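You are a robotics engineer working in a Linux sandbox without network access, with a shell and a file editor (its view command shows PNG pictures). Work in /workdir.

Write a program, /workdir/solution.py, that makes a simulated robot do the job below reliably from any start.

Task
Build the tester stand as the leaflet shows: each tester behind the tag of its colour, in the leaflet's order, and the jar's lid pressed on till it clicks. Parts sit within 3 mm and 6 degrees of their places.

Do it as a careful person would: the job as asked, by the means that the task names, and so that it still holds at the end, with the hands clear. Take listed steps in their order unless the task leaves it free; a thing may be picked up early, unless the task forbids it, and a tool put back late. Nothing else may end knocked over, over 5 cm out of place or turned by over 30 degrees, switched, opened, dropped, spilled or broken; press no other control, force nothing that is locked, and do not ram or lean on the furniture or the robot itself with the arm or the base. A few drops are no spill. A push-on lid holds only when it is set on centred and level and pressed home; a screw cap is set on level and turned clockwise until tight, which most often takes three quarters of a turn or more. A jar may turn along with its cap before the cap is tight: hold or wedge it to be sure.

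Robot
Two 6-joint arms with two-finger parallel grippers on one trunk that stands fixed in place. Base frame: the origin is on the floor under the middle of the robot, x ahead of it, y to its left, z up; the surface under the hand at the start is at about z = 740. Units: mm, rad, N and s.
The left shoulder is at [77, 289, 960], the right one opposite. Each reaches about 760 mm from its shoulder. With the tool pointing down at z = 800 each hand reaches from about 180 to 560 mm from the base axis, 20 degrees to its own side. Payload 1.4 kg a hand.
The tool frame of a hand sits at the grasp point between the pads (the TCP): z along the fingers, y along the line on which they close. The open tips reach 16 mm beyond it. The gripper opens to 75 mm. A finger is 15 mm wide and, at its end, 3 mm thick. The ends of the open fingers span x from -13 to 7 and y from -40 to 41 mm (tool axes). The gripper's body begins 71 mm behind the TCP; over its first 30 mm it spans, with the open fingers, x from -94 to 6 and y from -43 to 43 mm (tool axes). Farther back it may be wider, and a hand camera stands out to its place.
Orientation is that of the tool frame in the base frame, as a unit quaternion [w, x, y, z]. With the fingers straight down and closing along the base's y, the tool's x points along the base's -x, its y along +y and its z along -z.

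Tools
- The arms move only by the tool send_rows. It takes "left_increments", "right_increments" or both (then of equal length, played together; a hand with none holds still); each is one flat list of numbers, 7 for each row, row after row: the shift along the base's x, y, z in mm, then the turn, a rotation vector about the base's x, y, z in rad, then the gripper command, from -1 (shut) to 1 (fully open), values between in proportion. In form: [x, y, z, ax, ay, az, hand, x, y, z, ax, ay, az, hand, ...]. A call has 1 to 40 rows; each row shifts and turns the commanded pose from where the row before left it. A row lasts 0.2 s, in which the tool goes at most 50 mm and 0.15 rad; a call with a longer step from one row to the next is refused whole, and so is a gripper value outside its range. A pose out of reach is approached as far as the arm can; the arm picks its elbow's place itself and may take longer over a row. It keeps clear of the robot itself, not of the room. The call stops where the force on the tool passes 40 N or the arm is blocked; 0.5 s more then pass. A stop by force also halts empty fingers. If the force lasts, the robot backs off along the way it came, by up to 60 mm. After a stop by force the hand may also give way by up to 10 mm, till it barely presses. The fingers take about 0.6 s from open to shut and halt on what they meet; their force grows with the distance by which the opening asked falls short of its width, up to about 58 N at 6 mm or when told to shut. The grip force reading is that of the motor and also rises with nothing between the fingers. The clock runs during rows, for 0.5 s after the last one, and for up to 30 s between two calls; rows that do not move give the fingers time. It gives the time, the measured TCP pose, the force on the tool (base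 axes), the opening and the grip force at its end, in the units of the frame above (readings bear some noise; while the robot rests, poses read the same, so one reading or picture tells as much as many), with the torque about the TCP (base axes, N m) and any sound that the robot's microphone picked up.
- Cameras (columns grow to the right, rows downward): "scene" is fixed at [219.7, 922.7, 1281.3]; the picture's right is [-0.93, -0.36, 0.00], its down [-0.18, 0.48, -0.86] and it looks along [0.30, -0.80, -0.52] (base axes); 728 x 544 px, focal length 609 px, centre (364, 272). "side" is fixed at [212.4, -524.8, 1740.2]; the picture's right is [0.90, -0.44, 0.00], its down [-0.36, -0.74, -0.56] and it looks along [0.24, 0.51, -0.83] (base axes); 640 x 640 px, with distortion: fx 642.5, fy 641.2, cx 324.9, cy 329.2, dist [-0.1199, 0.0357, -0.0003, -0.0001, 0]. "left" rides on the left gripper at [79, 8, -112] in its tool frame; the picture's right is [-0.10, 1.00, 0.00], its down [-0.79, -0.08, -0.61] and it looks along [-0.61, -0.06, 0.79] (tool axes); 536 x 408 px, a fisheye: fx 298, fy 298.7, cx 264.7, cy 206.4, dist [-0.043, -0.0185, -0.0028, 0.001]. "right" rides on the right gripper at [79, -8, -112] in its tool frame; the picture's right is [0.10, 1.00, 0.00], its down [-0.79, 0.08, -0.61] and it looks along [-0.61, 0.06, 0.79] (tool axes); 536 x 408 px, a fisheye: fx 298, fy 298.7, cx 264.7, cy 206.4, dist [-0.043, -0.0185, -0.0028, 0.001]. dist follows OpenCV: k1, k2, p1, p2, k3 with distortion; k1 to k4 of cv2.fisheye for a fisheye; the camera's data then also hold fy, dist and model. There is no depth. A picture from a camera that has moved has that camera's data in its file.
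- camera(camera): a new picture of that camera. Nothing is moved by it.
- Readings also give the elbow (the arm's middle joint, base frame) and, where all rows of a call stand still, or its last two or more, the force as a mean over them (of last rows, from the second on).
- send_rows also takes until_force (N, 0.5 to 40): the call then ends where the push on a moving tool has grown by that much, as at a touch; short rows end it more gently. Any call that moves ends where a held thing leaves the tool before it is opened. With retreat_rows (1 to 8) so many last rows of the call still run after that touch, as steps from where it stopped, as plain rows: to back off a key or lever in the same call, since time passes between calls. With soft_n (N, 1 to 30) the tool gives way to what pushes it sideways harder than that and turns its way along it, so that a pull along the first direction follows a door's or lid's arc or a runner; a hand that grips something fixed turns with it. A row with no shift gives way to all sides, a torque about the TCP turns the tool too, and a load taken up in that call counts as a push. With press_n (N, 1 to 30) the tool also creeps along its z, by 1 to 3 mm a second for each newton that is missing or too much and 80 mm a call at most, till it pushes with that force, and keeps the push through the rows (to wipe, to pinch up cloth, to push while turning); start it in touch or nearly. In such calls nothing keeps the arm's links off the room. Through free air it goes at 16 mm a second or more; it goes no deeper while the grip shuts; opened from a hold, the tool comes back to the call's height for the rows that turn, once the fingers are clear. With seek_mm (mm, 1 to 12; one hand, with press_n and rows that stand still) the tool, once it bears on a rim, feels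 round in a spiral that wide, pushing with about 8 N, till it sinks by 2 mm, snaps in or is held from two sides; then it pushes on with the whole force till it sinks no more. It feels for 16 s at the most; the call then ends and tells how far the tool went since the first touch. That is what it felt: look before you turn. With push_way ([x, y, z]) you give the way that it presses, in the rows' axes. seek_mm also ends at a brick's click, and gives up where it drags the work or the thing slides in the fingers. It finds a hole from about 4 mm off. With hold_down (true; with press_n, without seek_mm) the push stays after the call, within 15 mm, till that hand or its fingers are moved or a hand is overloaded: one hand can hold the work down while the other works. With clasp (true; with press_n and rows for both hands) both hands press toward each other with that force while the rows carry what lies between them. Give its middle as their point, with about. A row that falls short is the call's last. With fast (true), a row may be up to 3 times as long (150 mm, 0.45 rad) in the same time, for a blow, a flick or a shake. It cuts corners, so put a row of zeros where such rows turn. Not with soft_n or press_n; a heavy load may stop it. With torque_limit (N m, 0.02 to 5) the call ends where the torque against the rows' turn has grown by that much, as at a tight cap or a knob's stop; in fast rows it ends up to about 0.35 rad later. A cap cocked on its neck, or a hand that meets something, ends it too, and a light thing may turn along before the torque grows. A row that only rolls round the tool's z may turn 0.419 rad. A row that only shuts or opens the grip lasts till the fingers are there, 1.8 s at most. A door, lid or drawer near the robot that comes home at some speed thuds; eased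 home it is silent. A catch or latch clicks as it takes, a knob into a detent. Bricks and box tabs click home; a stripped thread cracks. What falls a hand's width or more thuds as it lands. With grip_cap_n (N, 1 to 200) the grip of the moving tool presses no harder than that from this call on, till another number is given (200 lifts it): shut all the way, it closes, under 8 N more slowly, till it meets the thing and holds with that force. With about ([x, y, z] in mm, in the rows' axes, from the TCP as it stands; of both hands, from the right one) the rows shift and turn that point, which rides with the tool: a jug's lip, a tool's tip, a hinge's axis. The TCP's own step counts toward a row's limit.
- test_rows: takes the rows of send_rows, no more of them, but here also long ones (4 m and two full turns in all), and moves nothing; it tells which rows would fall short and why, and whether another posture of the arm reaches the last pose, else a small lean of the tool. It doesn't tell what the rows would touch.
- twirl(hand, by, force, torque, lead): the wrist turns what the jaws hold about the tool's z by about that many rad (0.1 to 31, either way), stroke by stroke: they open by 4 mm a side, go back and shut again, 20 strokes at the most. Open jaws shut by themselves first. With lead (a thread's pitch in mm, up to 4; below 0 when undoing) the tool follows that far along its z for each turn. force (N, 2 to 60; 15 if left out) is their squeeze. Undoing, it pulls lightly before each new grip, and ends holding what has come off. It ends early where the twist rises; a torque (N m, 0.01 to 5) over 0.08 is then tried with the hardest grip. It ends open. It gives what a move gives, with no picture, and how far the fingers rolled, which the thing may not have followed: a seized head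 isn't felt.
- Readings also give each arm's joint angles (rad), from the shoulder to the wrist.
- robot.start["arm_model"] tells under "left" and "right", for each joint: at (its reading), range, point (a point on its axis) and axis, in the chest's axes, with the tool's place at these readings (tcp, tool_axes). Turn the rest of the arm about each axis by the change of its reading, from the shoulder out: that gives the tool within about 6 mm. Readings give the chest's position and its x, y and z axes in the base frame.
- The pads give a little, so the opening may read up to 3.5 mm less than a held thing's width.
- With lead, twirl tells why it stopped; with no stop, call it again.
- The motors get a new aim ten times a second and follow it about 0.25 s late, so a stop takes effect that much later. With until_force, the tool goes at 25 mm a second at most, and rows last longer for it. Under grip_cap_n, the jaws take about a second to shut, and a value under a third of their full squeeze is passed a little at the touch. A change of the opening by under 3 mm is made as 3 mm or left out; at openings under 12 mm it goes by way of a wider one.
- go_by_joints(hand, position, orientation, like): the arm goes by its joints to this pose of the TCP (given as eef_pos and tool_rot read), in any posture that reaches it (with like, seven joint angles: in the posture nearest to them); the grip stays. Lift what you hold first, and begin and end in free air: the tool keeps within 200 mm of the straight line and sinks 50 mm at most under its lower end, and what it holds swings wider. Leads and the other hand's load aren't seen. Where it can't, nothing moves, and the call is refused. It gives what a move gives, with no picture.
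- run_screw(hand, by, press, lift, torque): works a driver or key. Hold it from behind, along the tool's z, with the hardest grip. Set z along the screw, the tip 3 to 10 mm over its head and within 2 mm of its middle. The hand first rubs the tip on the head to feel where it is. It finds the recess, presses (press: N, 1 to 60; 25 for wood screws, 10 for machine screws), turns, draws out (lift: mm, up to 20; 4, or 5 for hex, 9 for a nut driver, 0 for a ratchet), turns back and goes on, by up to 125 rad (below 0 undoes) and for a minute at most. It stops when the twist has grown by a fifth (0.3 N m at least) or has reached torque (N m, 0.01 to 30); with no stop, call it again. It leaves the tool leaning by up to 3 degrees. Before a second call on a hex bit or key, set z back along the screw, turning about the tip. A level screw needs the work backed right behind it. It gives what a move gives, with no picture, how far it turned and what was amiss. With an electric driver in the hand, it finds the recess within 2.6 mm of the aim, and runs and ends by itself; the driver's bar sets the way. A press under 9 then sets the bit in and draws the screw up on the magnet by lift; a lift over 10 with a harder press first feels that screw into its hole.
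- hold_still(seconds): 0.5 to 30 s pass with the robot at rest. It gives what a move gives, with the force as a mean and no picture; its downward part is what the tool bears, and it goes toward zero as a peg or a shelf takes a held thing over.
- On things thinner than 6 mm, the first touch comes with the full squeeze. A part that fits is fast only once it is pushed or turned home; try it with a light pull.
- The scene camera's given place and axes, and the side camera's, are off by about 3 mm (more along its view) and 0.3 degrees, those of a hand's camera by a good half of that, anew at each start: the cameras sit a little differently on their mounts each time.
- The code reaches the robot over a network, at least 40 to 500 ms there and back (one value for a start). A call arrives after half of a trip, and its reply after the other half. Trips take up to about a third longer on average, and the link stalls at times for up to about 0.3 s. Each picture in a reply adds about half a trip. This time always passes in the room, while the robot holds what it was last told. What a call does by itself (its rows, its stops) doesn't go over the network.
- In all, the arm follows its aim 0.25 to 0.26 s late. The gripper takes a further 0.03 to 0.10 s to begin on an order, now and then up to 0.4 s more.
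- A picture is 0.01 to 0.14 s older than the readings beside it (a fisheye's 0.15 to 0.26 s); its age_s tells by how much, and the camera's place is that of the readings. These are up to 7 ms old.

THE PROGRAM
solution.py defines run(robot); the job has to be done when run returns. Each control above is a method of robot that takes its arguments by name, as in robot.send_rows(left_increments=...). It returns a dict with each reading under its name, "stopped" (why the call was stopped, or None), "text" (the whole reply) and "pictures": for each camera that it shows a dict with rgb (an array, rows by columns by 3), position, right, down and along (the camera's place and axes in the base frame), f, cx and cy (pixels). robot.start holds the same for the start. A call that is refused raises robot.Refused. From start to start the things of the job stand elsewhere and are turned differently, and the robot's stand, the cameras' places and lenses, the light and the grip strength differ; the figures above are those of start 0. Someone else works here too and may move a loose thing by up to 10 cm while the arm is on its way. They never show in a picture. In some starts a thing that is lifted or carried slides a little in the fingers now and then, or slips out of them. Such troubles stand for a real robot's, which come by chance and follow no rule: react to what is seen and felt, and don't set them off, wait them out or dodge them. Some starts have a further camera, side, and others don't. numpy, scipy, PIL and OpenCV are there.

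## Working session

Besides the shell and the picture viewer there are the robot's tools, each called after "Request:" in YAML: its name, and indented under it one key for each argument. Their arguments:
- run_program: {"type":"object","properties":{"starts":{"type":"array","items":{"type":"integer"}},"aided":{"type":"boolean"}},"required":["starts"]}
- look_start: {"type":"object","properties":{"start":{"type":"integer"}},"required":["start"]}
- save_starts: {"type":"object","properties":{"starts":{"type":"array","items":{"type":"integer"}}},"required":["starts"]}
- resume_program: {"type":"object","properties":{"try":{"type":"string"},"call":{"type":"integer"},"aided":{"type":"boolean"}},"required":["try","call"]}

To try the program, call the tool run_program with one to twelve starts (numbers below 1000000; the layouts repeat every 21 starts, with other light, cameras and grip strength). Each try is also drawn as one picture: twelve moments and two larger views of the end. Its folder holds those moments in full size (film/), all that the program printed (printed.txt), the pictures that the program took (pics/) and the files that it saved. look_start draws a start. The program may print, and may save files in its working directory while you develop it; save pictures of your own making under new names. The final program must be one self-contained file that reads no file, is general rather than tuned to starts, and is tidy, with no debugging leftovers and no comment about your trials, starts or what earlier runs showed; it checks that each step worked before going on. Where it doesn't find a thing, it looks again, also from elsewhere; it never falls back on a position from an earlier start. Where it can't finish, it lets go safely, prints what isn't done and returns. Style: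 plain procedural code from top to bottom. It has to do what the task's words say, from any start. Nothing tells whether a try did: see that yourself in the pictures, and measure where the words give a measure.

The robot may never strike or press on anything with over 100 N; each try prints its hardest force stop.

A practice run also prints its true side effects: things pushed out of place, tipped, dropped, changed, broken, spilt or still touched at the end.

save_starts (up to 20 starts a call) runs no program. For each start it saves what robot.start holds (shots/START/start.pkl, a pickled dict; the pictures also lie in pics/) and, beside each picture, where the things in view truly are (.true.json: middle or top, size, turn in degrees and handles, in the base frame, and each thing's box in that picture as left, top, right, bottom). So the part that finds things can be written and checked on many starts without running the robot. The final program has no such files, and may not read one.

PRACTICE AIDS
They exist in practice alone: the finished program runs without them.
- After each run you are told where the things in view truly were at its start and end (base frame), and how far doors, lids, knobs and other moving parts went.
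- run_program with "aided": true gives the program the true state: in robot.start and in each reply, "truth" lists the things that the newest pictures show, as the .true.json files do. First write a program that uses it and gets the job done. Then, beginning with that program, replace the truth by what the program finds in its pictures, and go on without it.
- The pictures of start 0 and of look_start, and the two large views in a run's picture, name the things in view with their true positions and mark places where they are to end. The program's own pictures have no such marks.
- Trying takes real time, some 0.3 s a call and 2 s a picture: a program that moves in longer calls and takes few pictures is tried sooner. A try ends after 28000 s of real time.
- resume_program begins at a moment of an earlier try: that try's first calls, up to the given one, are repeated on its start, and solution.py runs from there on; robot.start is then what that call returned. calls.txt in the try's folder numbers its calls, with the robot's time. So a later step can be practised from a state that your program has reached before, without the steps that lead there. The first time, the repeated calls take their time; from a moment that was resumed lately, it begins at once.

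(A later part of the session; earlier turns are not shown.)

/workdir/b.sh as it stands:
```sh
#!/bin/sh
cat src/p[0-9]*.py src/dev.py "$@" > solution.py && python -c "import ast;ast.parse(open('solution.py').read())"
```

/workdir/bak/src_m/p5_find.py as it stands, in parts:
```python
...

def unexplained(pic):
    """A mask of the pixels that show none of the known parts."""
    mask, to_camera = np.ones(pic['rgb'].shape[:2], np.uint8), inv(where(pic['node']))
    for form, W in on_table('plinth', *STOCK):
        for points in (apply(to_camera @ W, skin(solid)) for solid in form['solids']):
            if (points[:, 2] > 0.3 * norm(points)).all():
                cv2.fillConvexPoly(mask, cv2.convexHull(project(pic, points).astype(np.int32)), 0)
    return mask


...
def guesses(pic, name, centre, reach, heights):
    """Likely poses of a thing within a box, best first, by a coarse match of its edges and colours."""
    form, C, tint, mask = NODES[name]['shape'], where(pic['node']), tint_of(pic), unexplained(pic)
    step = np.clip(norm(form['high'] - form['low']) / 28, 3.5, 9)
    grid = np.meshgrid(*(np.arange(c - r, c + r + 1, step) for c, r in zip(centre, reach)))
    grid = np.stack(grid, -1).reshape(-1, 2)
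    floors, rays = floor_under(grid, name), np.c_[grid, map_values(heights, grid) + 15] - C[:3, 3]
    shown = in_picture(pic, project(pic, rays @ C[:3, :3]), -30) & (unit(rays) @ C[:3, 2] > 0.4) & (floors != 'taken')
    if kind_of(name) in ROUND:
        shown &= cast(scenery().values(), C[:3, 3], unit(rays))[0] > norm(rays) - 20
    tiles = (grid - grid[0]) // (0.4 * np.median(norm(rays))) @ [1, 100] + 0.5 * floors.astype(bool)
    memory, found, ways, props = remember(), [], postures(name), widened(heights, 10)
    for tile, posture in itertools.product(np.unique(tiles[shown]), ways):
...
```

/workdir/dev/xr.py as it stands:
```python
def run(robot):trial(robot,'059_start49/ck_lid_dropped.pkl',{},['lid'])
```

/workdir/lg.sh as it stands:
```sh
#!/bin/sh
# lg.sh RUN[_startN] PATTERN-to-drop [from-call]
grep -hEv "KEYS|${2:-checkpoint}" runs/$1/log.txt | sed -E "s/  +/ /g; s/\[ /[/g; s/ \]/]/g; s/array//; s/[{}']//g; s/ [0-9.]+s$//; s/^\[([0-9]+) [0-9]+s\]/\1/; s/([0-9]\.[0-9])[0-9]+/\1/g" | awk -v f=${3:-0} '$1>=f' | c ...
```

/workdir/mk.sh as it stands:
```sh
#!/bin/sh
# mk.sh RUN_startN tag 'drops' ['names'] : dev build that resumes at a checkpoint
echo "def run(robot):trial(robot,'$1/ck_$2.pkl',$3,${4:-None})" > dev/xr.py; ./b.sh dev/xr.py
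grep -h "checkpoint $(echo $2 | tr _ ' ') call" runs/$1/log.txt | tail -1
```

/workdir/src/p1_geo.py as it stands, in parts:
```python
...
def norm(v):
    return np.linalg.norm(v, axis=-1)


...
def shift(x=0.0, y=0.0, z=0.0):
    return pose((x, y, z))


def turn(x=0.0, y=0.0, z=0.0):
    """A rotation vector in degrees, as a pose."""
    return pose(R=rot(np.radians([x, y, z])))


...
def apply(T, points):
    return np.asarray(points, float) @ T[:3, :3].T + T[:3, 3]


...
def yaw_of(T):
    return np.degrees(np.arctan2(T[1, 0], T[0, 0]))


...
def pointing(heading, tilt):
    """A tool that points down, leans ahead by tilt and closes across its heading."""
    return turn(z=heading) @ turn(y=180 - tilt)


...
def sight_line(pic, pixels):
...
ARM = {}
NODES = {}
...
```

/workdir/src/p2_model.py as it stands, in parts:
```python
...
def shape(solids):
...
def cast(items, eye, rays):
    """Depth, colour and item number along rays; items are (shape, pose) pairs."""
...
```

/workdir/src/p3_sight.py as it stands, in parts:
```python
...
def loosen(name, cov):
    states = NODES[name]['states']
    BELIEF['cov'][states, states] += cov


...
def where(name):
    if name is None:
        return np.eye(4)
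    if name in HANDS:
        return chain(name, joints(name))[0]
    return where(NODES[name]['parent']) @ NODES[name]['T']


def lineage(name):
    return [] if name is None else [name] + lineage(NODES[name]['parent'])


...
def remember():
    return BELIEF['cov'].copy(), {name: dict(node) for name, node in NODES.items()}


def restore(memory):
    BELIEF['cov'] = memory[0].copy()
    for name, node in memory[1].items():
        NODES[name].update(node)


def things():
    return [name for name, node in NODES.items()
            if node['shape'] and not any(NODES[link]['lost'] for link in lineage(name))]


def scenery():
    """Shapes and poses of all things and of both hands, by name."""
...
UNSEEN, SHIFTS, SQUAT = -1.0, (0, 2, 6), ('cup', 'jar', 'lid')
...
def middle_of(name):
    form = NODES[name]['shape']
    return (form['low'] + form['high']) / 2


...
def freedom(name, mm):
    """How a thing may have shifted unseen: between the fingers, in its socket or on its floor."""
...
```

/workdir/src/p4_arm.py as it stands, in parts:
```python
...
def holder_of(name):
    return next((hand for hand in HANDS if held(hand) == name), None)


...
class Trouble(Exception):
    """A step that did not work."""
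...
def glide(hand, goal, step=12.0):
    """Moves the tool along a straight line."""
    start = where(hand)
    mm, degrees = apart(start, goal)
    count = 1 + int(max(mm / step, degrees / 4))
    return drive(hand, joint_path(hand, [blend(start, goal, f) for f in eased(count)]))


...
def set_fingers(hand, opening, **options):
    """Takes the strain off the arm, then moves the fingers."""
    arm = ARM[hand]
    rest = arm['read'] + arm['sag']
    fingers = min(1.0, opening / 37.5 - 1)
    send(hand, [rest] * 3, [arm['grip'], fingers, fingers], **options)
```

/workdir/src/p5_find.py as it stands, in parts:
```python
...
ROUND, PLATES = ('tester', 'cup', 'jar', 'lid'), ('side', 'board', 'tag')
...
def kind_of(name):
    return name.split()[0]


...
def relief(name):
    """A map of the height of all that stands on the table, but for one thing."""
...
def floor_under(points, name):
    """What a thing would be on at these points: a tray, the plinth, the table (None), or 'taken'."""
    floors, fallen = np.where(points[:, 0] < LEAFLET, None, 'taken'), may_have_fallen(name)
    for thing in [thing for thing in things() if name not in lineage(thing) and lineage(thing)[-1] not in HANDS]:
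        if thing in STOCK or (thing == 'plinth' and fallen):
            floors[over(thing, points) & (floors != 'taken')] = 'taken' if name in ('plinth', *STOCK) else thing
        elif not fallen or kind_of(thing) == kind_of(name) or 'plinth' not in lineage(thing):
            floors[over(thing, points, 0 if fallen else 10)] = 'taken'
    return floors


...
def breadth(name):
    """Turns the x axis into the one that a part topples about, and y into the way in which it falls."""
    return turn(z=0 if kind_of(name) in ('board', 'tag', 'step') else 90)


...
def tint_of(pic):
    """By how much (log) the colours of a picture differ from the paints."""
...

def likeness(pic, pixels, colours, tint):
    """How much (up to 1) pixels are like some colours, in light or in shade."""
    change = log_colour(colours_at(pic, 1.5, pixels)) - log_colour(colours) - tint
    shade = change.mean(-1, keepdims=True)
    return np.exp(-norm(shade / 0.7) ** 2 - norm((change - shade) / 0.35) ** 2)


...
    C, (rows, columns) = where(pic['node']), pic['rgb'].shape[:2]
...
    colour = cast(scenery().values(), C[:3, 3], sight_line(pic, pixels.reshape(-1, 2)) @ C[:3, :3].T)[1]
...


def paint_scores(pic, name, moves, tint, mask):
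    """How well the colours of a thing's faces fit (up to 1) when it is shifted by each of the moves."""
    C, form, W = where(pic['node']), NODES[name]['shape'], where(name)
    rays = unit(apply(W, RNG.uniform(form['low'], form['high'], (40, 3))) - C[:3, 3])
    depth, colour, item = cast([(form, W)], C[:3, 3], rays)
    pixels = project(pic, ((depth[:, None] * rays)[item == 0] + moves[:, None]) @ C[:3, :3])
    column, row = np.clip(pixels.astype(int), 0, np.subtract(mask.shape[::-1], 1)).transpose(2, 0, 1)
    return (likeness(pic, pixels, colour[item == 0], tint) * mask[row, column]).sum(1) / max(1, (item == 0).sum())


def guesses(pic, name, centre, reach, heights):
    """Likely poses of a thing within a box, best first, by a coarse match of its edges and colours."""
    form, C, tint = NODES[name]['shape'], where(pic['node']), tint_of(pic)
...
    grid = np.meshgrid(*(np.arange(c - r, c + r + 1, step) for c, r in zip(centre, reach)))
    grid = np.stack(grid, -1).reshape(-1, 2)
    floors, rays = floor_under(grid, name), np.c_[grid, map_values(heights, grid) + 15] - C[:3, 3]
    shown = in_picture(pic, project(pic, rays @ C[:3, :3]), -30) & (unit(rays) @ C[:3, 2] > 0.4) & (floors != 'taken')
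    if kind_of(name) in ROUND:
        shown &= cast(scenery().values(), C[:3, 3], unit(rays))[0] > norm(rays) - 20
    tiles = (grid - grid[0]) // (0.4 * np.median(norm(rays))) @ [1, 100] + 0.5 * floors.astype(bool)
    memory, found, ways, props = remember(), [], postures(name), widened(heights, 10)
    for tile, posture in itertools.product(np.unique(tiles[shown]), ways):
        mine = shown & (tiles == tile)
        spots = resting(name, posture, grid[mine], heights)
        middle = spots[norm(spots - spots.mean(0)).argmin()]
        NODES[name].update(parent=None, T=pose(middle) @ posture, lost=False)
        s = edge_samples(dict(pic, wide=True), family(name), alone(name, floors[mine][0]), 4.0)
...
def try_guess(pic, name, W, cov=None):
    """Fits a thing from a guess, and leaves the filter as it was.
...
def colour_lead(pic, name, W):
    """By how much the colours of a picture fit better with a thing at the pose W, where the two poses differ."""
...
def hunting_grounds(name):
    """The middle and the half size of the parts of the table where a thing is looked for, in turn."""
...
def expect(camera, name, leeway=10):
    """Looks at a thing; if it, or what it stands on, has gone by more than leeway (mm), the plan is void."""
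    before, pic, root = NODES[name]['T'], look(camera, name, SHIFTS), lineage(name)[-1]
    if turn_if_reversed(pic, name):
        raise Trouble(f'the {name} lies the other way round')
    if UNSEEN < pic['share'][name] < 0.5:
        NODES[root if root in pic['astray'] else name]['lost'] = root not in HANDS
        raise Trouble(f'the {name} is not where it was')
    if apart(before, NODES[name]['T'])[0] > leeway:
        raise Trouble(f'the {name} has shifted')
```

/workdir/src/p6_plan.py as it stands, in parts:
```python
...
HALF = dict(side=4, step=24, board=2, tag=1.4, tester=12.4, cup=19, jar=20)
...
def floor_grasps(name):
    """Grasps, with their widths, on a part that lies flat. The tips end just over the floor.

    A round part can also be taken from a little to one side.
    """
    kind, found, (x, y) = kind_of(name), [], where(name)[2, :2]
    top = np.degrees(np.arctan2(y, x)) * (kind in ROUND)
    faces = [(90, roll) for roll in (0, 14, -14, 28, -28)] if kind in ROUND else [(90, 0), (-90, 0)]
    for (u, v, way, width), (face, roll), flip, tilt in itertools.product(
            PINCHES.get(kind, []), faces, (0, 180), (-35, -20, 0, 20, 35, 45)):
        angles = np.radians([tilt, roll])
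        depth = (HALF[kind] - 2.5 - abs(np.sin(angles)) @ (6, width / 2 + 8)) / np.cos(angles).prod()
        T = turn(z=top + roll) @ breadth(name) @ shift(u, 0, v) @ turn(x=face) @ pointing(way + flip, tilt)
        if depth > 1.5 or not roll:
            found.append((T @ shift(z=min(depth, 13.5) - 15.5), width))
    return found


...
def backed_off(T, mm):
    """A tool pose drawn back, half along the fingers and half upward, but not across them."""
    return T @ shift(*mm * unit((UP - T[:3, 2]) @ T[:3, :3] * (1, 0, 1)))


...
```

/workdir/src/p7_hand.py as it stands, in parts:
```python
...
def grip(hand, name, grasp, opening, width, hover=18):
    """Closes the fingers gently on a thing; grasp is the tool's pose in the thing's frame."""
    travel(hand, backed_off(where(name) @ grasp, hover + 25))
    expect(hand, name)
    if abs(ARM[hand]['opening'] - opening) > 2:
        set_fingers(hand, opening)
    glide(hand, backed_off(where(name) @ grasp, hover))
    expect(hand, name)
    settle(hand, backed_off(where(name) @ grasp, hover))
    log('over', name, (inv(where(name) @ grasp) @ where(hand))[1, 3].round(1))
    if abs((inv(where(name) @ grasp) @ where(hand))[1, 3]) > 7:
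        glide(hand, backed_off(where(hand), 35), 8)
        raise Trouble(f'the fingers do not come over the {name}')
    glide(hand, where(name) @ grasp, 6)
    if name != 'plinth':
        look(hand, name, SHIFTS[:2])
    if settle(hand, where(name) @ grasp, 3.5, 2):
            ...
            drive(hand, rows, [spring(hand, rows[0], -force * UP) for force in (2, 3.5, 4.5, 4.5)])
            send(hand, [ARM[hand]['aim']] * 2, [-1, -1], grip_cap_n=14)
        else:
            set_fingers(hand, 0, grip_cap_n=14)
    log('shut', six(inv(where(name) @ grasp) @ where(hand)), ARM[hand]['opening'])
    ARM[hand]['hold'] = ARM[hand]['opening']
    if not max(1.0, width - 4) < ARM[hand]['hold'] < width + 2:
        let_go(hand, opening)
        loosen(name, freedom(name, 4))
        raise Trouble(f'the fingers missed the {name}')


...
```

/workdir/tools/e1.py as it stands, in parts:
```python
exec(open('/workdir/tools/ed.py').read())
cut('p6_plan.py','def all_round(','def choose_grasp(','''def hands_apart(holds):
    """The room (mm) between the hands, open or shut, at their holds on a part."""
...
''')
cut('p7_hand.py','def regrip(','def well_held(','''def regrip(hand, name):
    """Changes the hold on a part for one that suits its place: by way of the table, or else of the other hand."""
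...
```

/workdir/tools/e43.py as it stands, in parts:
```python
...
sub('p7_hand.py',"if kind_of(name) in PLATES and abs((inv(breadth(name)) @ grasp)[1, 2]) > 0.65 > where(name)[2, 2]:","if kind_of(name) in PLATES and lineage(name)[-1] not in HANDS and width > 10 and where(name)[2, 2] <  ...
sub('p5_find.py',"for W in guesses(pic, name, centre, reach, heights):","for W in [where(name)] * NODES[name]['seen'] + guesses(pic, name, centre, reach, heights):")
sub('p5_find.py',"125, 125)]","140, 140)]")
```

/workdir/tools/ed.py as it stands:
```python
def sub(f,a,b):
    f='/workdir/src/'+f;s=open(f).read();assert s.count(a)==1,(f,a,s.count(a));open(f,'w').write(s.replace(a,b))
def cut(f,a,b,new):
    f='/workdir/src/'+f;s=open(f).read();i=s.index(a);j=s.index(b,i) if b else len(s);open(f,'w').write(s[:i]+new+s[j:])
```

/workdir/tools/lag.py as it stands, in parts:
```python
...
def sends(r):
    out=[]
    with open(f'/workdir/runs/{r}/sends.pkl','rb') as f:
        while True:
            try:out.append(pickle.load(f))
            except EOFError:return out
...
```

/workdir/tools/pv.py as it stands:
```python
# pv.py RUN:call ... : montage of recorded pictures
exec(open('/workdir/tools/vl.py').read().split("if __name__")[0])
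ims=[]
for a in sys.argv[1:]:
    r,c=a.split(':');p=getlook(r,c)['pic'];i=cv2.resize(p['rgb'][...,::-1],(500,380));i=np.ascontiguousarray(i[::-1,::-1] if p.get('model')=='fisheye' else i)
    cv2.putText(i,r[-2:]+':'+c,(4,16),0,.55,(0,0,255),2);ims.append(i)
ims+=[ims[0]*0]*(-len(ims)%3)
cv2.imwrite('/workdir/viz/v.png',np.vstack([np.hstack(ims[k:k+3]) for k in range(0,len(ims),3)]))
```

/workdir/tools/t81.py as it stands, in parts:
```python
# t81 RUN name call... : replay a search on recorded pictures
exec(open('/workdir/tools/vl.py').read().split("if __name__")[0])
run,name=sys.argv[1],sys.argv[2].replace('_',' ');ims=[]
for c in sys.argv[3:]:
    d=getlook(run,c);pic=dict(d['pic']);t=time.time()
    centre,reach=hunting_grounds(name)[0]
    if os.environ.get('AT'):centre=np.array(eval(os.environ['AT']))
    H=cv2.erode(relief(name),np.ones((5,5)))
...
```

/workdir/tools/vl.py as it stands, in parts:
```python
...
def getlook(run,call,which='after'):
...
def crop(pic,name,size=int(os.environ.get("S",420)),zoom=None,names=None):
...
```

```bash
cd /workdir && export Q=1; python - <<'E'
exec(open('/workdir/tools/ed.py').read())
cut('p5_find.py',"def unexplained(pic):","def likeness(","")
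sub('p5_find.py',"def paint_scores(",'''def unexplained(pic, tint):
    """A map of how little (up to 1) the pixels of a picture are like the known things."""
    C, (rows, columns) = where(pic['node']), pic['rgb'].shape[:2]
    pixels = np.dstack(np.meshgrid(np.arange(1.0, columns, 3), np.arange(1.0, rows, 3)))
    colour = cast(scenery().values(), C[:3, 3], sight_line(pic, pixels.reshape(-1, 2)) @ C[:3, :3].T)[1]
    return cv2.resize(1 - 0.75 * likeness(pic, pixels, colour.reshape(*pixels.shape[:2], 3), tint), (columns, rows))


def paint_scores(''')
sub('p5_find.py',"""    form, C, tint, mask = NODES[name]['shape'], where(pic['node']), tint_of(pic), unexplained(pic)
    step = np.clip(norm(form['high'] - form['low']) / 28, 3.5, 9)
""","""    form, C, tint = NODES[name]['shape'], where(pic['node']), tint_of(pic)
    step, mask = np.clip(norm(form['high'] - form['low']) / 28, 3.5, 9), unexplained(pic, tint)
""")
E
./lg.sh 059_start48 "checkpoint|watch|inhand|guess" | grep -A9 "DROP AT cup"; python tools/t81.py 059_start48 cup 679; cp viz/v.png viz/a.png; python tools/t81.py 059_start40 tag_red 269 270 271 273; cp viz/v.png viz/b.png; python tools/pv.py 059_start48:679 059_start40:269 059_start40:273
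```

```text
672 DROP AT cup [538. 343. 1040.]
673 KEY heard thud
673 TROUBLE DROPPED cup
676 look left plinth: 0.8, left tray: 0.7, right tray: 0.9
677 look scene plinth: 0.8, left tray: 0.9, right tray: 0.9
679 look left plinth: 0.7, left tray: 0.7, right tray: 0.9
679 REFOUND cup True [539. 341. 779.] 3.0 0.0 None
679 ease 8.9
679 PICK left cup [-2.9 -0.2 48.] 10.0 40 0.0
681 look left left tray: 0.8, plinth: 0.7, cup: 0.7
679 camera left 6s 
  [538. 342. 784.] tilt 7 sh 0.89 sure 0.89 n64
269 camera left 14s 
  [460.  -1. 741.] tilt 90 sh -1.00 sure -0.00 n0 
  [474.  13. 741.] tilt 90 sh -1.00 sure -0.00 n0 
  [446.  23. 762.] tilt 90 sh -1.00 sure -0.00 n0
270 camera scene 7s
271 camera side 8s 
  [447.  85. 818.] tilt 20 sh 0.66 sure 0.40 n30 
  [439.  74. 820.] tilt 19 sh 0.62 sure 0.39 n31 
  [437.  81. 828.] tilt 4 sh 0.60 sure 0.33 n27
273 camera left 12s 
  [503.  37. 746.] tilt 70 sh -1.00 sure -0.00 n0 
  [489.  48. 754.] tilt 20 sh -1.00 sure -0.00 n0 
  [503.  34. 746.] tilt 70 sh -1.00 sure -0.00 n0
```

View /workdir/viz/v.png

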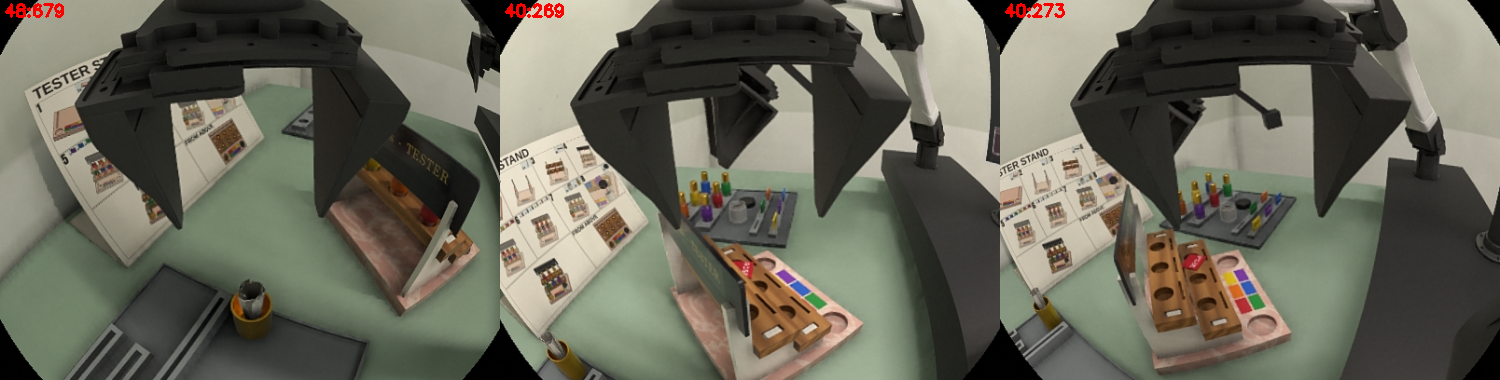

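```bash
cd /workdir && export Q=1; python - <<'E'
exec(open('/workdir/tools/ed.py').read())
sub('p5_find.py',"""    if kind_of(name) in ROUND:
        shown &=""","""    if kind_of(name) in (*ROUND, 'tag'):
        shown &=""")
E
python tools/t81.py 059_start40 tag_red 269 273; cp viz/v.png viz/a.png; python tools/t81.py 059_start48 tag_green 316 318; cp viz/v.png viz/b.png; python tools/t81.py 059_start44 tester_purple 763;  cp viz/v.png viz/c.png; python tools/t81.py 059_start42 side_1 114; python -c "
import cv2,numpy as np
cv2.imwrite('viz/v.png',cv2.resize(np.hstack([cv2.imread('viz/%s.png'%c) for c in 'abcv']),None,fx=.6,fy=.6))"
```

```text
269 camera left 10s
273 camera left 11s 
  [418. 107. 818.] tilt 60 sh 0.53 sure 0.36 n34 
  [429. 107. 817.] tilt 45 sh -1.00 sure -0.46 n23 
  [436.  97. 807.] tilt 90 sh -1.00 sure -0.56 n28
316 camera left 12s 
  [390. 113. 808.] tilt 88 sh 0.94 sure 0.77 n41 
  [394. 111. 808.] tilt 90 sh 0.22 sure 0.18 n41
318 camera left 11s 
  [374. 143. 837.] tilt 85 sh 0.66 sure 0.48 n36 
  [385. 119. 813.] tilt 57 sh 0.59 sure 0.38 n32 
  [390.  62. 762.] tilt 90 sh -1.00 sure -0.20 n10
763 camera left 29s 
  [427. 127. 844.] tilt 19 sh 0.71 sure 0.71 n104 
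  [408. 189. 873.] tilt 7 sh 0.60 sure 0.60 n99
114 camera left 34s 
  [490. 331. 837.] tilt 18 sh 0.70 sure 0.70 n72 
  [550. 330. 833.] tilt 9 sh 0.63 sure 0.56 n112 
  [502. 322. 842.] tilt 15 sh 0.47 sure 0.47 n224
```

View /workdir/viz/v.png

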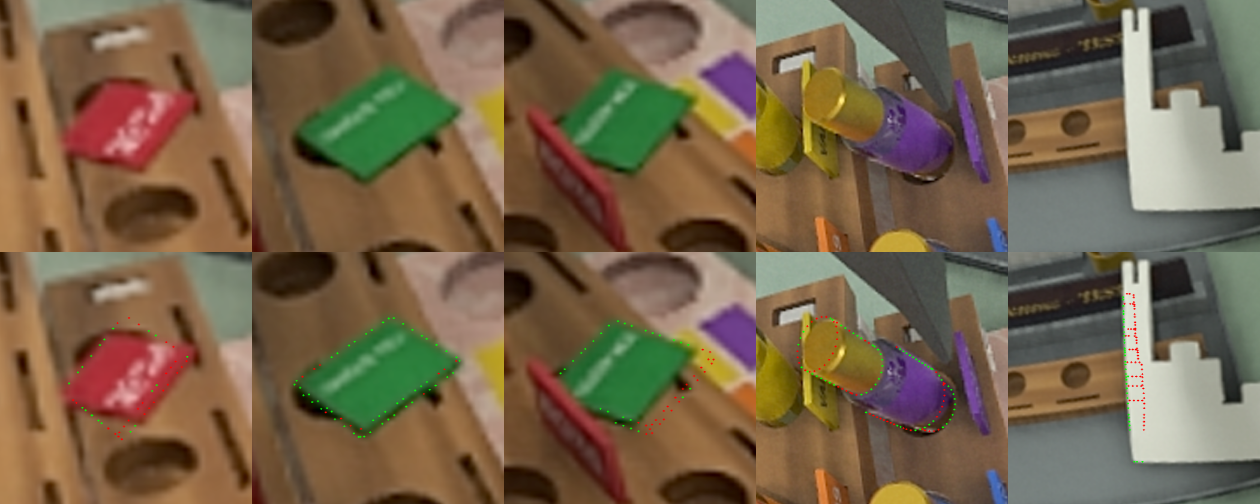

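```bash
cd /workdir && python - <<'E'
exec(open('/workdir/tools/vl.py').read().split("if __name__")[0])
os.environ['Q']=''
ims=[]
for run,c,name in (('059_start42',114,'side 1'),('059_start40',273,'tag red')):
    d=getlook(run,c);pic=dict(d['pic']);centre,reach=hunting_grounds(name)[0];H=cv2.erode(relief(name),np.ones((5,5)))
    G=guesses(pic,name,centre,reach,H);n=0
    for W in G[:9]:
        m=apply(W,middle_of(name));mem=remember();NODES[name].update(parent=None,T=W,lost=False);l=colour_lead(pic,name,shift(z=-1000)@W)
        print('G',m.round(),np.degrees(np.arccos(.9999*W[2,2])).round(),yaw_of(W).round(),'%.2f'%l,end=' ')
        if n<3 and l<-.05:ims.append(crop(pic,name,size=250,names=[name]));n+=1
        restore(mem);try_guess(pic,name,W)
cv2.imwrite('viz/v.png',np.hstack(ims))
E
sed -n '/^def fit(/,/^def look(/p' src/p3_sight.py
```

```text
G [491. 331. 840.] 1.0 -100.0 -0.48    guess side 1 [491. 331. 838.] 28.0 -99.0 0.45 158 170
G [512. 282. 776.] 70.0 -10.0 -0.41 G [470. 289. 820.] 20.0 -20.0 -0.42    guess side 1 [471. 283. 815.] 16.0 -20.0 0.0 173 173
G [491. 317. 840.] 1.0 110.0 -0.54    guess side 1 [497. 329. 845.] 14.0 89.0 0.71 211 211
G [498. 289. 766.] 90.0 45.0 -0.35 G [568. 324. 845.] 1.0 100.0 -0.10    guess side 1 [576. 321. 848.] 11.0 87.0 0.51 131 196
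G [568. 324. 845.] 1.0 -100.0 -0.27    guess side 1 [550. 330. 834.] 8.0 -101.0 0.63 111 195
G [449. 303. 820.] 20.0 -60.0 -0.28    guess side 1 [461. 306. 811.] 14.0 -58.0 0.0 138 140
G [498. 310. 840.] 1.0 -60.0 -0.39    guess side 1 [498. 310. 840.] 0.0 -60.0 0.05 231 231
G [429. 104. 812.] 70.0 -46.0 -0.31    guess tag red [429. 104. 812.] 70.0 -46.0 -1.0 28 34
G [429. 107. 817.] 45.0 -46.0 -0.26    guess tag red [429. 107. 817.] 45.0 -46.0 -1.0 23 30
G [433. 104. 817.] 45.0 -26.0 -0.10    guess tag red [433. 104. 817.] 45.0 -26.0 0.15 27 32
G [436.  97. 807.] 90.0 -46.0 -0.27    guess tag red [436.  97. 807.] 90.0 -46.0 -1.0 28 34
G [422. 111. 817.] 45.0 -26.0 -0.16    guess tag red [422. 111. 817.] 45.0 -26.0 -1.0 30 33
G [433.  97. 807.] 90.0 -46.0 -0.35    guess tag red [433.  97. 807.] 90.0 -46.0 -1.0 30 34
G [429.  90. 812.] 70.0 -136.0 -0.27    guess tag red [429.  90. 812.] 70.0 -136.0 -1.0 25 25
def fit(pic, names, enough=0.5):
    """Fits the named things to a picture and returns the share of edges that agree.

    The filter is left as it was unless that share is enough.
    """
    memory, size = remember(), len(BELIEF['cov'])
    root, z = np.linalg.cholesky(BELIEF['cov'] + 1e-11 * np.eye(size)), np.zeros(size)
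    for reach in (0, 3, 2, 1.5):
        s = edge_samples(pic, names, scenery(), 2.0 if len(names) == 1 else 3.0)
        if s['sure'].sum() < 10:
            restore(memory)
            return UNSEEN
        if not reach:
            move = sweep(pic, s, root)
        else:
            offset, quality = find_edges(pic, s, reach)
            H = np.einsum('na,nak->nk', s['normal'], pixel_leverage(pic, s, root))
            _, edge, count = np.unique(s['edge'], return_inverse=True, return_counts=True)
            item = np.unique(s['item'], return_inverse=True)[1]
            trust = np.array([TRUST.get(name.split()[-1], 1.0) for name in s['name']])
            shared = 0.15 ** 2 + (0.15 * pic['f'] / s['range']) ** 2
            base = quality * trust * s['sure'] / (0.4 ** 2 + count[edge] * shared)
            telling = s['sure'] * np.where((s['faint'] | s['shading']) & (quality == 0), 0.4, 1)
            leeway = np.maximum(1.2, np.where(s['name'] == 'cup', 2, 1) * pic['f'] / s['range'])
            move = np.zeros(size)
            for again in range(4):
                error = offset - H @ move
                good = (quality > 0) & (abs(error) < leeway)
                weight = base / (1 + (error / (0.3 * reach)) ** 2)
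                if again or reach < 3:
                    agreeing = np.bincount(item, good * telling) / np.bincount(item, telling)
                    weight *= np.clip(5 * agreeing - 1.5, 0.01, 1)[item]
                normal = np.eye(size) + H.T * weight @ H
                move = np.linalg.solve(normal, H.T * weight @ offset - z)
        z += move
        correct(root @ move)
    share = np.average(good, weights=telling)
    if share < enough:
        restore(memory)
    else:
        cov = root @ np.linalg.solve(normal, root.T)
        BELIEF['cov'] = (cov + cov.T) / 2
    return share


UNSEEN, SHIFTS, SQUAT = -1.0, (0, 2, 6), ('cup', 'jar', 'lid')
TRUST = {'+': 0.1, '-': 0.1, 'tray': 0.3, 'jar': 0.4}


def snap(camera):
    """A new picture; one from a hand that is still creeping is taken again. A stretched arm creeps for longer."""
    if camera in HANDS and ARM[camera]['read'][2] < 0.7:
        take_readings(ROBOT['link'].hold_still(seconds=2))
    for _ in range(4):
        pic = dict(ROBOT['link'].camera(camera=camera)['pictures'][camera], node='camera ' + camera)
        if camera not in HANDS:
            break
        arm = ARM[camera]
        before, arm['pose'] = arm['pose'], camera_pose(pic) @ inv(arm['bracket'])
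        arm['read'] = solve(camera, mount_error(camera) @ arm['pose'], arm['read'], arm['stops'])[0]
        if apart(before, arm['pose'])[0] < 1.2:
            break
    for hand in HANDS:
        drift(hand)
    return pic


def family(name):
    return [member for member in things() if name in lineage(member)]


def middle_of(name):
    form = NODES[name]['shape']
    return (form['low'] + form['high']) / 2


def in_own_frame(name, W, cov):
    """Turns a spread in the room's axes, about a thing's middle, into one in its own frame."""
    A = twist(pose(middle_of(name), W[:3, :3].T))
    return A @ cov @ A.T


def in_fingers(name, cov):
    """Turns a spread in the tool's frame into one in the frame of the thing that it holds."""
    A = twist(inv(NODES[name]['T']))
    return A @ cov @ A.T


def freedom(name, mm):
    """How a thing may have shifted unseen: between the fingers, in its socket or on its floor."""
    if NODES[name]['parent'] in HANDS:
        return in_fingers(name, spread(mm, mm / 3, mm, mm / 2, 2 * mm, mm / 2))
    if NODES[name]['socket']:
        return spread(mm / 3, mm / 3, mm / 3, mm, mm, mm / 3)
    return in_own_frame(name, where(name), on_surface(mm, mm))


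def fit_shifted(pic, name, shifts):
    """Fits a thing, giving it more freedom (mm) only where that fits clearly better.

    One that is held may also have sunk between the fingers or, if it is long, swung round.
    """
    memory, best = remember(), (2 * UNSEEN, None)
    trials = [(mm, np.eye(4), 0.87 - mm / 40) for mm in shifts]
    if holder_of(name) and shifts == SHIFTS and name in SQUAT:
        trials.insert(2, (4, pose(-12 * unit(where(holder_of(name))[2, :3] * [1, 0, 1])), 0.77))
    elif holder_of(name) and shifts == SHIFTS and kind_of(name) != 'tag':
        trials += [(4, turn(y=swing), 0.6) for swing in (15, -15, 30, -30, 45, -45)]
    for mm, slid, poor in trials:
        if mm and not UNSEEN < best[0] < poor:
            break
        restore(memory)
        NODES[name]['T'] = slid @ NODES[name]['T']
        loosen(name, freedom(name, mm))
        share = fit(pic, family(name))
        if not mm or share > max(best[0] + 0.13, 0.68):
            best = share, remember()
    restore(best[1])
    return best[0]


def look(camera, wanted=None, shifts=(0,)):
```

View /workdir/viz/v.png

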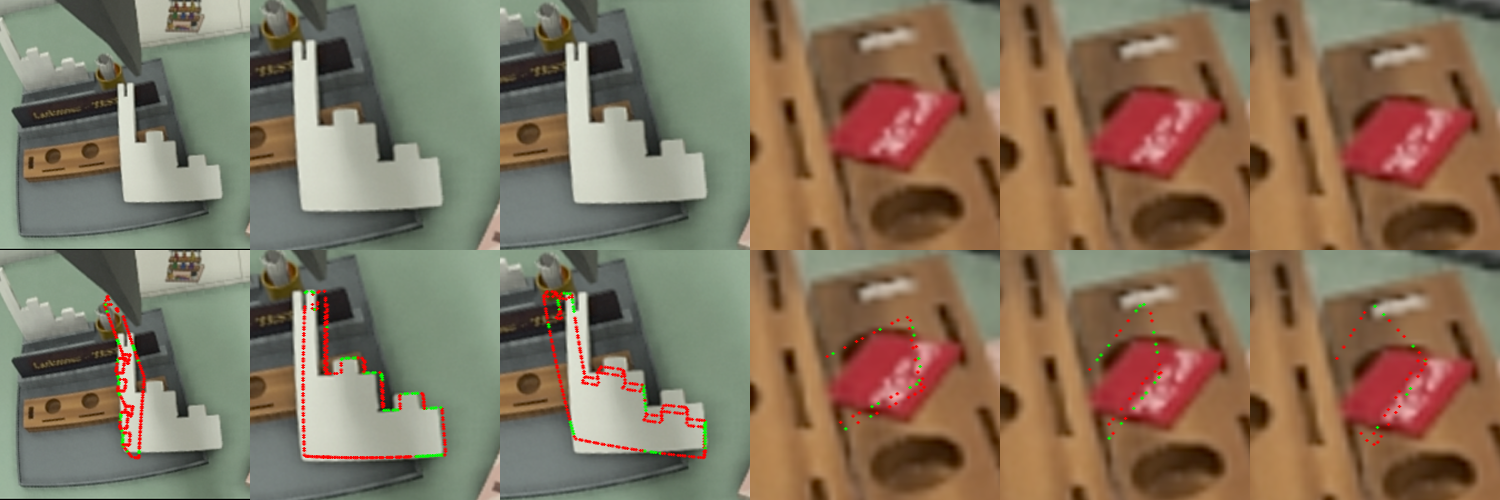

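```bash
cd /workdir && export Q=1; python - <<'E'
exec(open('/workdir/tools/ed.py').read())
sub('p5_find.py',"elif not fallen or kind_of(thing) == kind_of(name) or 'plinth' not in lineage(thing):","elif not fallen or kind_of(thing) == kind_of(name):")
sub('p7_hand.py',"""        loosen(name, freedom(name, 4))
        raise Trouble(f'the fingers missed the {name}')""","""        loosen(name, freedom(name, 4))
        NODES[name]['lost'] = not seen and not holder_of(name)
        raise Trouble(f'the fingers missed the {name}')""")
sub('p7_hand.py',"""    expect(hand, name)
    if abs(ARM[hand]['opening'] - opening) > 2:
        set_fingers(hand, opening)
    glide(hand, backed_off(where(name) @ grasp, hover))
    expect(hand, name)
""","""    seen = expect(hand, name)
    if abs(ARM[hand]['opening'] - opening) > 2:
        set_fingers(hand, opening)
    glide(hand, backed_off(where(name) @ grasp, hover))
    seen |= expect(hand, name)
""")
sub('p5_find.py',"""        raise Trouble(f'the {name} has shifted')""","""        raise Trouble(f'the {name} has shifted')
    return pic['share'][name] > UNSEEN""")
sub('p5_find.py','''"""Looks at a thing; if it, or what it stands on, has gone by more than leeway (mm), the plan is void."""''','''"""Looks at a thing and returns whether it shows. If it has gone by more than leeway (mm), the plan is void."""''')
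E
./mk.sh 059_start42 side_1_dropped "{}" "['side 1']"
```

```text
[98 381s] == checkpoint side 1 dropped call 98
```

Request:
resume_program:
  try: "059_start42"
  call: 98

```text
start 42: the program ran to its end; ended at 301 s after 36 calls; force stops 0; side effects: none; picture: runs/062_start42/film.png
truly, at the start (base frame, mm): pink stone plinth middle [520.0, 94.0, 750.0], turned 31.0 degrees; stepped side middle [619.0, 451.0, 825.0], turned 4.0 degrees; stepped side middle [662.0, 454.0, 825.0], turned 4.0 degrees; wooden step middle [320.0, 409.0, 748.0], turned -101.0 degrees; wooden step middle [516.0, 389.0, 754.0], turned -86.0 degrees; name board middle [578.0, 393.0, 778.0], turned -86.0 degrees; red scent tag middle [475.0, -191.0, 763.0], turned -95.0 degrees; red tester middle [583.0, -270.0, 784.0], turned -95.0 degrees; orange scent tag middle [463.0, -331.0, 763.0], turned -95.0 degrees; orange tester middle [649.0, -206.0, 784.0], turned -95.0 degrees; yellow scent tag middle [435.0, -188.0, 763.0], turned -95.0 degrees; yellow tester middle [643.0, -275.0, 784.0], turned -95.0 degrees; green scent tag middle [469.0, -261.0, 763.0], turned -95.0 degrees; green tester middle [577.0, -340.0, 784.0], turned -95.0 degrees; blue scent tag middle [424.0, -327.0, 763.0], turned -95.0 degrees; blue tester middle [637.0, -345.0, 784.0], turned -95.0 degrees
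truly, at the end (base frame, mm): pink stone plinth middle [405.0, 73.0, 750.0], turned -39.0 degrees; stepped side middle [497.0, 35.0, 825.0], turned -39.0 degrees; stepped side middle [662.0, 454.0, 825.0], turned 4.0 degrees; wooden step middle [320.0, 409.0, 748.0], turned -101.0 degrees; wooden step middle [516.0, 389.0, 754.0], turned -87.0 degrees; name board middle [579.0, 393.0, 778.0], turned -86.0 degrees; red scent tag middle [475.0, -191.0, 763.0], turned -95.0 degrees; red tester middle [583.0, -270.0, 784.0], turned -95.0 degrees; orange scent tag middle [463.0, -331.0, 763.0], turned -95.0 degrees; orange tester middle [649.0, -206.0, 784.0], turned -95.0 degrees; yellow scent tag middle [435.0, -188.0, 763.0], turned -95.0 degrees; yellow tester middle [643.0, -275.0, 784.0], turned -95.0 degrees; green scent tag middle [469.0, -261.0, 763.0], turned -95.0 degrees; green tester middle [577.0, -340.0, 784.0], turned -95.0 degrees; blue scent tag middle [424.0, -327.0, 763.0], turned -95.0 degrees; blue tester middle [637.0, -345.0, 784.0], turned -95.0 degrees
built side 1
```

```bash
cd /workdir; ./lg.sh $(ls runs | tail -1) "checkpoint|watch|guess|inhand| look " | head -40; ./mk.sh 059_start48 tag_green_dropped "{}" "['tag green']"
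```

```text
104 REFOUND side 1 True [509. 290. 783.] 65.0 -12.0 None
104 ease -3.0
104 PICK left side 1 [0. 50. 108.] 70.0 20 -4.0
113 over side 1 0.3
117 shut [3.5 -1.2 7.2 0.1 0.5 -0.0] 19.8
119 tight route left -3.1
127 aimed [0.3 0.2 0.5 0.0 -0.1 0.1]
128 pressed [-0.5 0.8 -0.4 0.3 -0.1 0.3] -0.1
130 relaxed [-0.4 2.1 0.2 0.1 -0.1 0.2]
134 DONE side 1 [0.1 0.0 -0.0 -0.0 -0.2 0.0] lean -0.1 None
[309 706s] == checkpoint tag green dropped call 309
```

Request:
resume_program:
  try: "059_start48"
  call: 309

```text
start 48: the program ran to its end; ended at 781 s after 115 calls; force stops 0; side effects: none; picture: runs/063_start48/film.png
truly, at the start (base frame, mm): pink stone plinth middle [506.0, 126.0, 750.0], turned 36.0 degrees; stepped side middle [616.0, 504.0, 825.0], turned 2.0 degrees; stepped side middle [659.0, 506.0, 825.0], turned 2.0 degrees; wooden step middle [315.0, 421.0, 748.0], turned -99.0 degrees; wooden step middle [511.0, 444.0, 754.0], turned -88.0 degrees; name board middle [573.0, 447.0, 778.0], turned -88.0 degrees; red scent tag middle [503.0, -164.0, 763.0], turned -91.0 degrees; red tester middle [616.0, -235.0, 784.0], turned -91.0 degrees; orange scent tag middle [501.0, -304.0, 763.0], turned -91.0 degrees; orange tester middle [677.0, -166.0, 784.0], turned -91.0 degrees; yellow scent tag middle [463.0, -163.0, 763.0], turned -91.0 degrees; yellow tester middle [676.0, -236.0, 784.0], turned -91.0 degrees; green scent tag middle [502.0, -234.0, 763.0], turned -91.0 degrees; green tester middle [615.0, -305.0, 784.0], turned -91.0 degrees; blue scent tag middle [461.0, -303.0, 763.0], turned -91.0 degrees; blue tester middle [675.0, -306.0, 784.0], turned -91.0 degrees
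truly, at the end (base frame, mm): pink stone plinth middle [400.0, 116.0, 750.0], turned -42.0 degrees; stepped side middle [489.0, 73.0, 825.0], turned -42.0 degrees; stepped side middle [348.0, 201.0, 825.0], turned -42.0 degrees; wooden step middle [395.0, 110.0, 798.0], turned -42.0 degrees; wooden step middle [428.0, 149.0, 832.0], turned -42.0 degrees; name board middle [452.0, 175.0, 905.0], turned -42.0 degrees; red scent tag middle [374.0, 176.0, 846.0], turned -42.0 degrees; red tester middle [616.0, -235.0, 784.0], turned -91.0 degrees; orange scent tag middle [417.0, 137.0, 846.0], turned -42.0 degrees; orange tester middle [677.0, -166.0, 784.0], turned -91.0 degrees; yellow scent tag middle [461.0, 98.0, 846.0], turned -42.0 degrees; yellow tester middle [676.0, -236.0, 784.0], turned -91.0 degrees; green scent tag middle [404.0, 125.0, 807.0], turned -73.0 degrees; green tester middle [615.0, -305.0, 784.0], turned -91.0 degrees; blue scent tag middle [461.0, -303.0, 763.0], turned -91.0 degrees; blue tester middle [675.0, -306.0, 784.0], turned -91.0 degrees
Trying again, as the fingers missed the tag green.
Trying again, as the tag green has shifted.
Trying again, as the fingers missed the tag green.
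Trying again, as the fingers missed the tag green.
Trying again, as the tag green has shifted.
Trying again, as the fingers missed the tag green.
Trying again, as the fingers missed the tag green.
Trying again, as the fingers missed the tag green.
Trying again, as the fingers missed the tag green.
Trying again, as the fingers missed the tag green.
gave up tag green the tag green could not be put in its place
```

```bash
cd /workdir; ./lg.sh $(ls runs | tail -1) "checkpoint|watch|guess|inhand| look " | head -50
```

```text
318 REFOUND tag green True [391. 112. 807.] 91.0 -108.0 None
318 ease -100.0
318 rescue 11.3
319 PICK right tag green [20.0 -17.2 15.] 90.0 30 0.0
327 over tag green 0.2
331 shut [4.5 -4.1 -1.5 0.6 0.4 -0.1] 0.3
333 TROUBLE the fingers missed the tag green
333 ease -100.0
333 rescue 11.9
333 PICK right tag green [20.0 -17.2 15.] 90.0 30 0.0
335 TROUBLE the tag green has shifted
335 ease -100.0
335 rescue 11.8
335 PICK right tag green [24.3 -16.3 15.] 90.0 30 0.0
341 over tag green 0.4
345 shut [2.6 -2.8 -0.4 0.1 0.2 -0.4] 0.0
347 TROUBLE the fingers missed the tag green
347 ease -100.0
347 rescue 13.4
347 PICK right tag green [20.0 -17.2 15.] 90.0 30 0.0
352 over tag green -0.4
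357 shut [3.3 -3.5 -0.6 0.6 0.1 0.0] 0.0
359 TROUBLE the fingers missed the tag green
359 ease -100.0
359 rescue 8.1
360 PICK left tag green [-0. -16.3 -7.3] 135.0 36 0.0
362 TROUBLE the tag green has shifted
362 ease -100.0
362 rescue 3.7
362 PICK left tag green [-0. -16.3 -7.3] 135.0 36 0.0
369 over tag green -0.4
373 shut [4.2 1.7 -1.0 -0.1 0.6 0.2] 0.4
375 TROUBLE the fingers missed the tag green
375 ease -100.0
375 rescue 3.9
375 PICK left tag green [-0. -16.3 -7.3] 135.0 36 0.0
379 over tag green -0.7
383 shut [2.9 1.2 0.5 -0.0 0.3 0.1] 0.0
385 TROUBLE the fingers missed the tag green
385 ease -100.0
385 rescue 2.2
385 PICK left tag green [-0. -17.2 -3.0] 125.0 36 -4.0
392 over tag green -0.3
396 shut [6.3 2.7 0.7 -0.0 1.1 0.7] 0.0
398 TROUBLE the fingers missed the tag green
398 ease -100.0
398 rescue 5.7
398 PICK left tag green [-0. -17.2 -3.0] 125.0 36 -4.0
405 over tag green -2.0
409 shut [6.4 2.1 1.1 -0.3 1.1 1.1] 0.0
```

```bash
cd /workdir && export Q=1; ./lg.sh 063_start48 "checkpoint|watch|guess|inhand" | sed -n 6,20p; S=370 python tools/vl.py 063_start48 0329:tag_green:170 0335:tag_green:170 0371:tag_green:170 0381:tag_green:170; python - <<'E'
import pickle,numpy as np
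np.set_printoptions(precision=1,suppress=True)
f=open('/workdir/runs/063_start48/sends.pkl','rb')
while 1:
    try:d=pickle.load(f)
    except EOFError:break
    if 326<=d['call']<=332 or 368<=d['call']<=374:print(d['call'],d['by'],d['force'],len(d['cmd']))
E
```

```text
318 REFOUND tag green True [391. 112. 807.] 91.0 -108.0 None
318 ease -100.0
318 rescue 11.3
319 PICK right tag green [20.0 -17.2 15.] 90.0 30 0.0
321 look right plinth: 0.8, left tray: 0.9, tag green: 0.9
324 look right plinth: 0.8, tag green: 0.9
327 over tag green 0.2
329 look right plinth: 0.8, tag green: 0.9
331 shut [4.5 -4.1 -1.5 0.6 0.4 -0.1] 0.3
333 TROUBLE the fingers missed the tag green
333 ease -100.0
333 rescue 11.9
333 PICK right tag green [20.0 -17.2 15.] 90.0 30 0.0
335 look right plinth: 0.8, left tray: 0.9, tag green: 0.9
335 TROUBLE the tag green has shifted
326 glide [1.3, 1.4, -0.3] 1
327 glide [-1.1, -0.6, 0.8] 1
328 glide [-0.3, -1.0, 1.2] 4
330 grip [0.9, 1.1, 3.6] 4
331 pick [0.1, -1.0, 3.3] 2
332 let_go [-0.4, -0.6, -0.3] 3
368 glide [-1.2, 1.1, 0.8] 1
369 glide [-0.1, 1.3, -2.1] 1
370 glide [-0.4, -0.7, 0.0] 4
372 grip [0.2, -1.0, 2.6] 4
373 pick [-0.1, 0.3, 1.7] 2
374 let_go [0.4, -0.5, 0.0] 3
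```

View /workdir/viz/v.png

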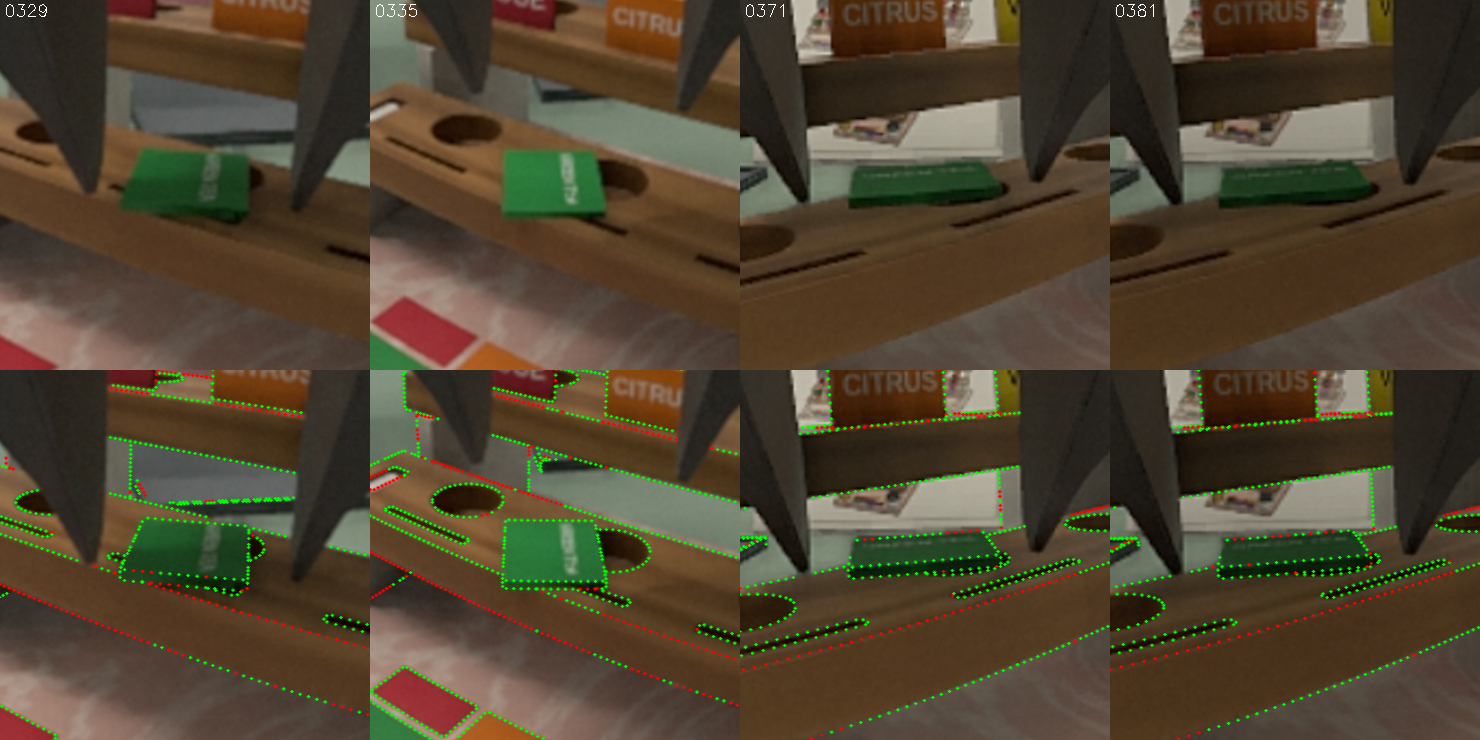

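```bash
cd /workdir && export Q=1; python - <<'E'
exec(open('/workdir/tools/ed.py').read())
sub('p6_plan.py',"""        T = turn(z=top + roll) @ breadth(name) @ shift(u, 0, v) @ turn(x=face) @ pointing(way + flip, tilt)
        if depth > 1.5 or not roll:
            found.append((T @ shift(z=min(depth, 13.5) - 15.5), width))
""","""        spot, tool = turn(z=top + roll) @ breadth(name) @ shift(u, 0, v) @ turn(x=face), pointing(way + flip, tilt)
        if kind in PLATES:
            found.append((spot @ shift(z=2.5 - HALF[kind]) @ tool @ shift(-6 * np.sign(tilt), 0, -15.5), width))
        elif depth > 1.5 or not roll:
            found.append((spot @ tool @ shift(z=min(depth, 13.5) - 15.5), width))
""")
sub('p6_plan.py',"    A round part can also be taken from a little to one side.\n","    A plate gets their lowest corners, and a round part can also be taken from a little to one side.\n")
E
python - <<'E'
exec(open('/workdir/tools/vl.py').read().split("if __name__")[0])
getlook('063_start48',321)
for g,w in floor_grasps('tag green')[:12]:
    W=where('tag green')@g;c=apply(g,[(6,0,15.5),(-6,0,15.5)]);print(w,W[2,2].round(2),c.round(1).tolist())
E
./mk.sh 059_start48 tag_green_dropped "{}" "['tag green']"
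```

```text
36 -0.81 [[-0.0, -8.0, 11.2], [0.0, -1.1, 21.0]]
36 -0.94 [[-0.0, -5.2, 9.7], [0.0, -1.1, 21.0]]
36 -1.0 [[-0.0, -1.1, 15.0], [0.0, -1.1, 27.0]]
36 -0.94 [[0.0, -1.1, 21.0], [0.0, -5.2, 32.3]]
36 -0.83 [[0.0, -1.1, 21.0], [0.0, -8.0, 30.8]]
36 -0.71 [[0.0, -1.1, 21.0], [0.0, -9.6, 29.5]]
36 -0.83 [[0.0, -8.0, 30.8], [0.0, -1.1, 21.0]]
36 -0.94 [[0.0, -5.2, 32.3], [0.0, -1.1, 21.0]]
36 -1.0 [[0.0, -1.1, 27.0], [-0.0, -1.1, 15.0]]
36 -0.94 [[0.0, -1.1, 21.0], [-0.0, -5.2, 9.7]]
36 -0.81 [[0.0, -1.1, 21.0], [-0.0, -8.0, 11.2]]
36 -0.7 [[0.0, -1.1, 21.0], [-0.0, -9.6, 12.5]]
[309 706s] == checkpoint tag green dropped call 309
```

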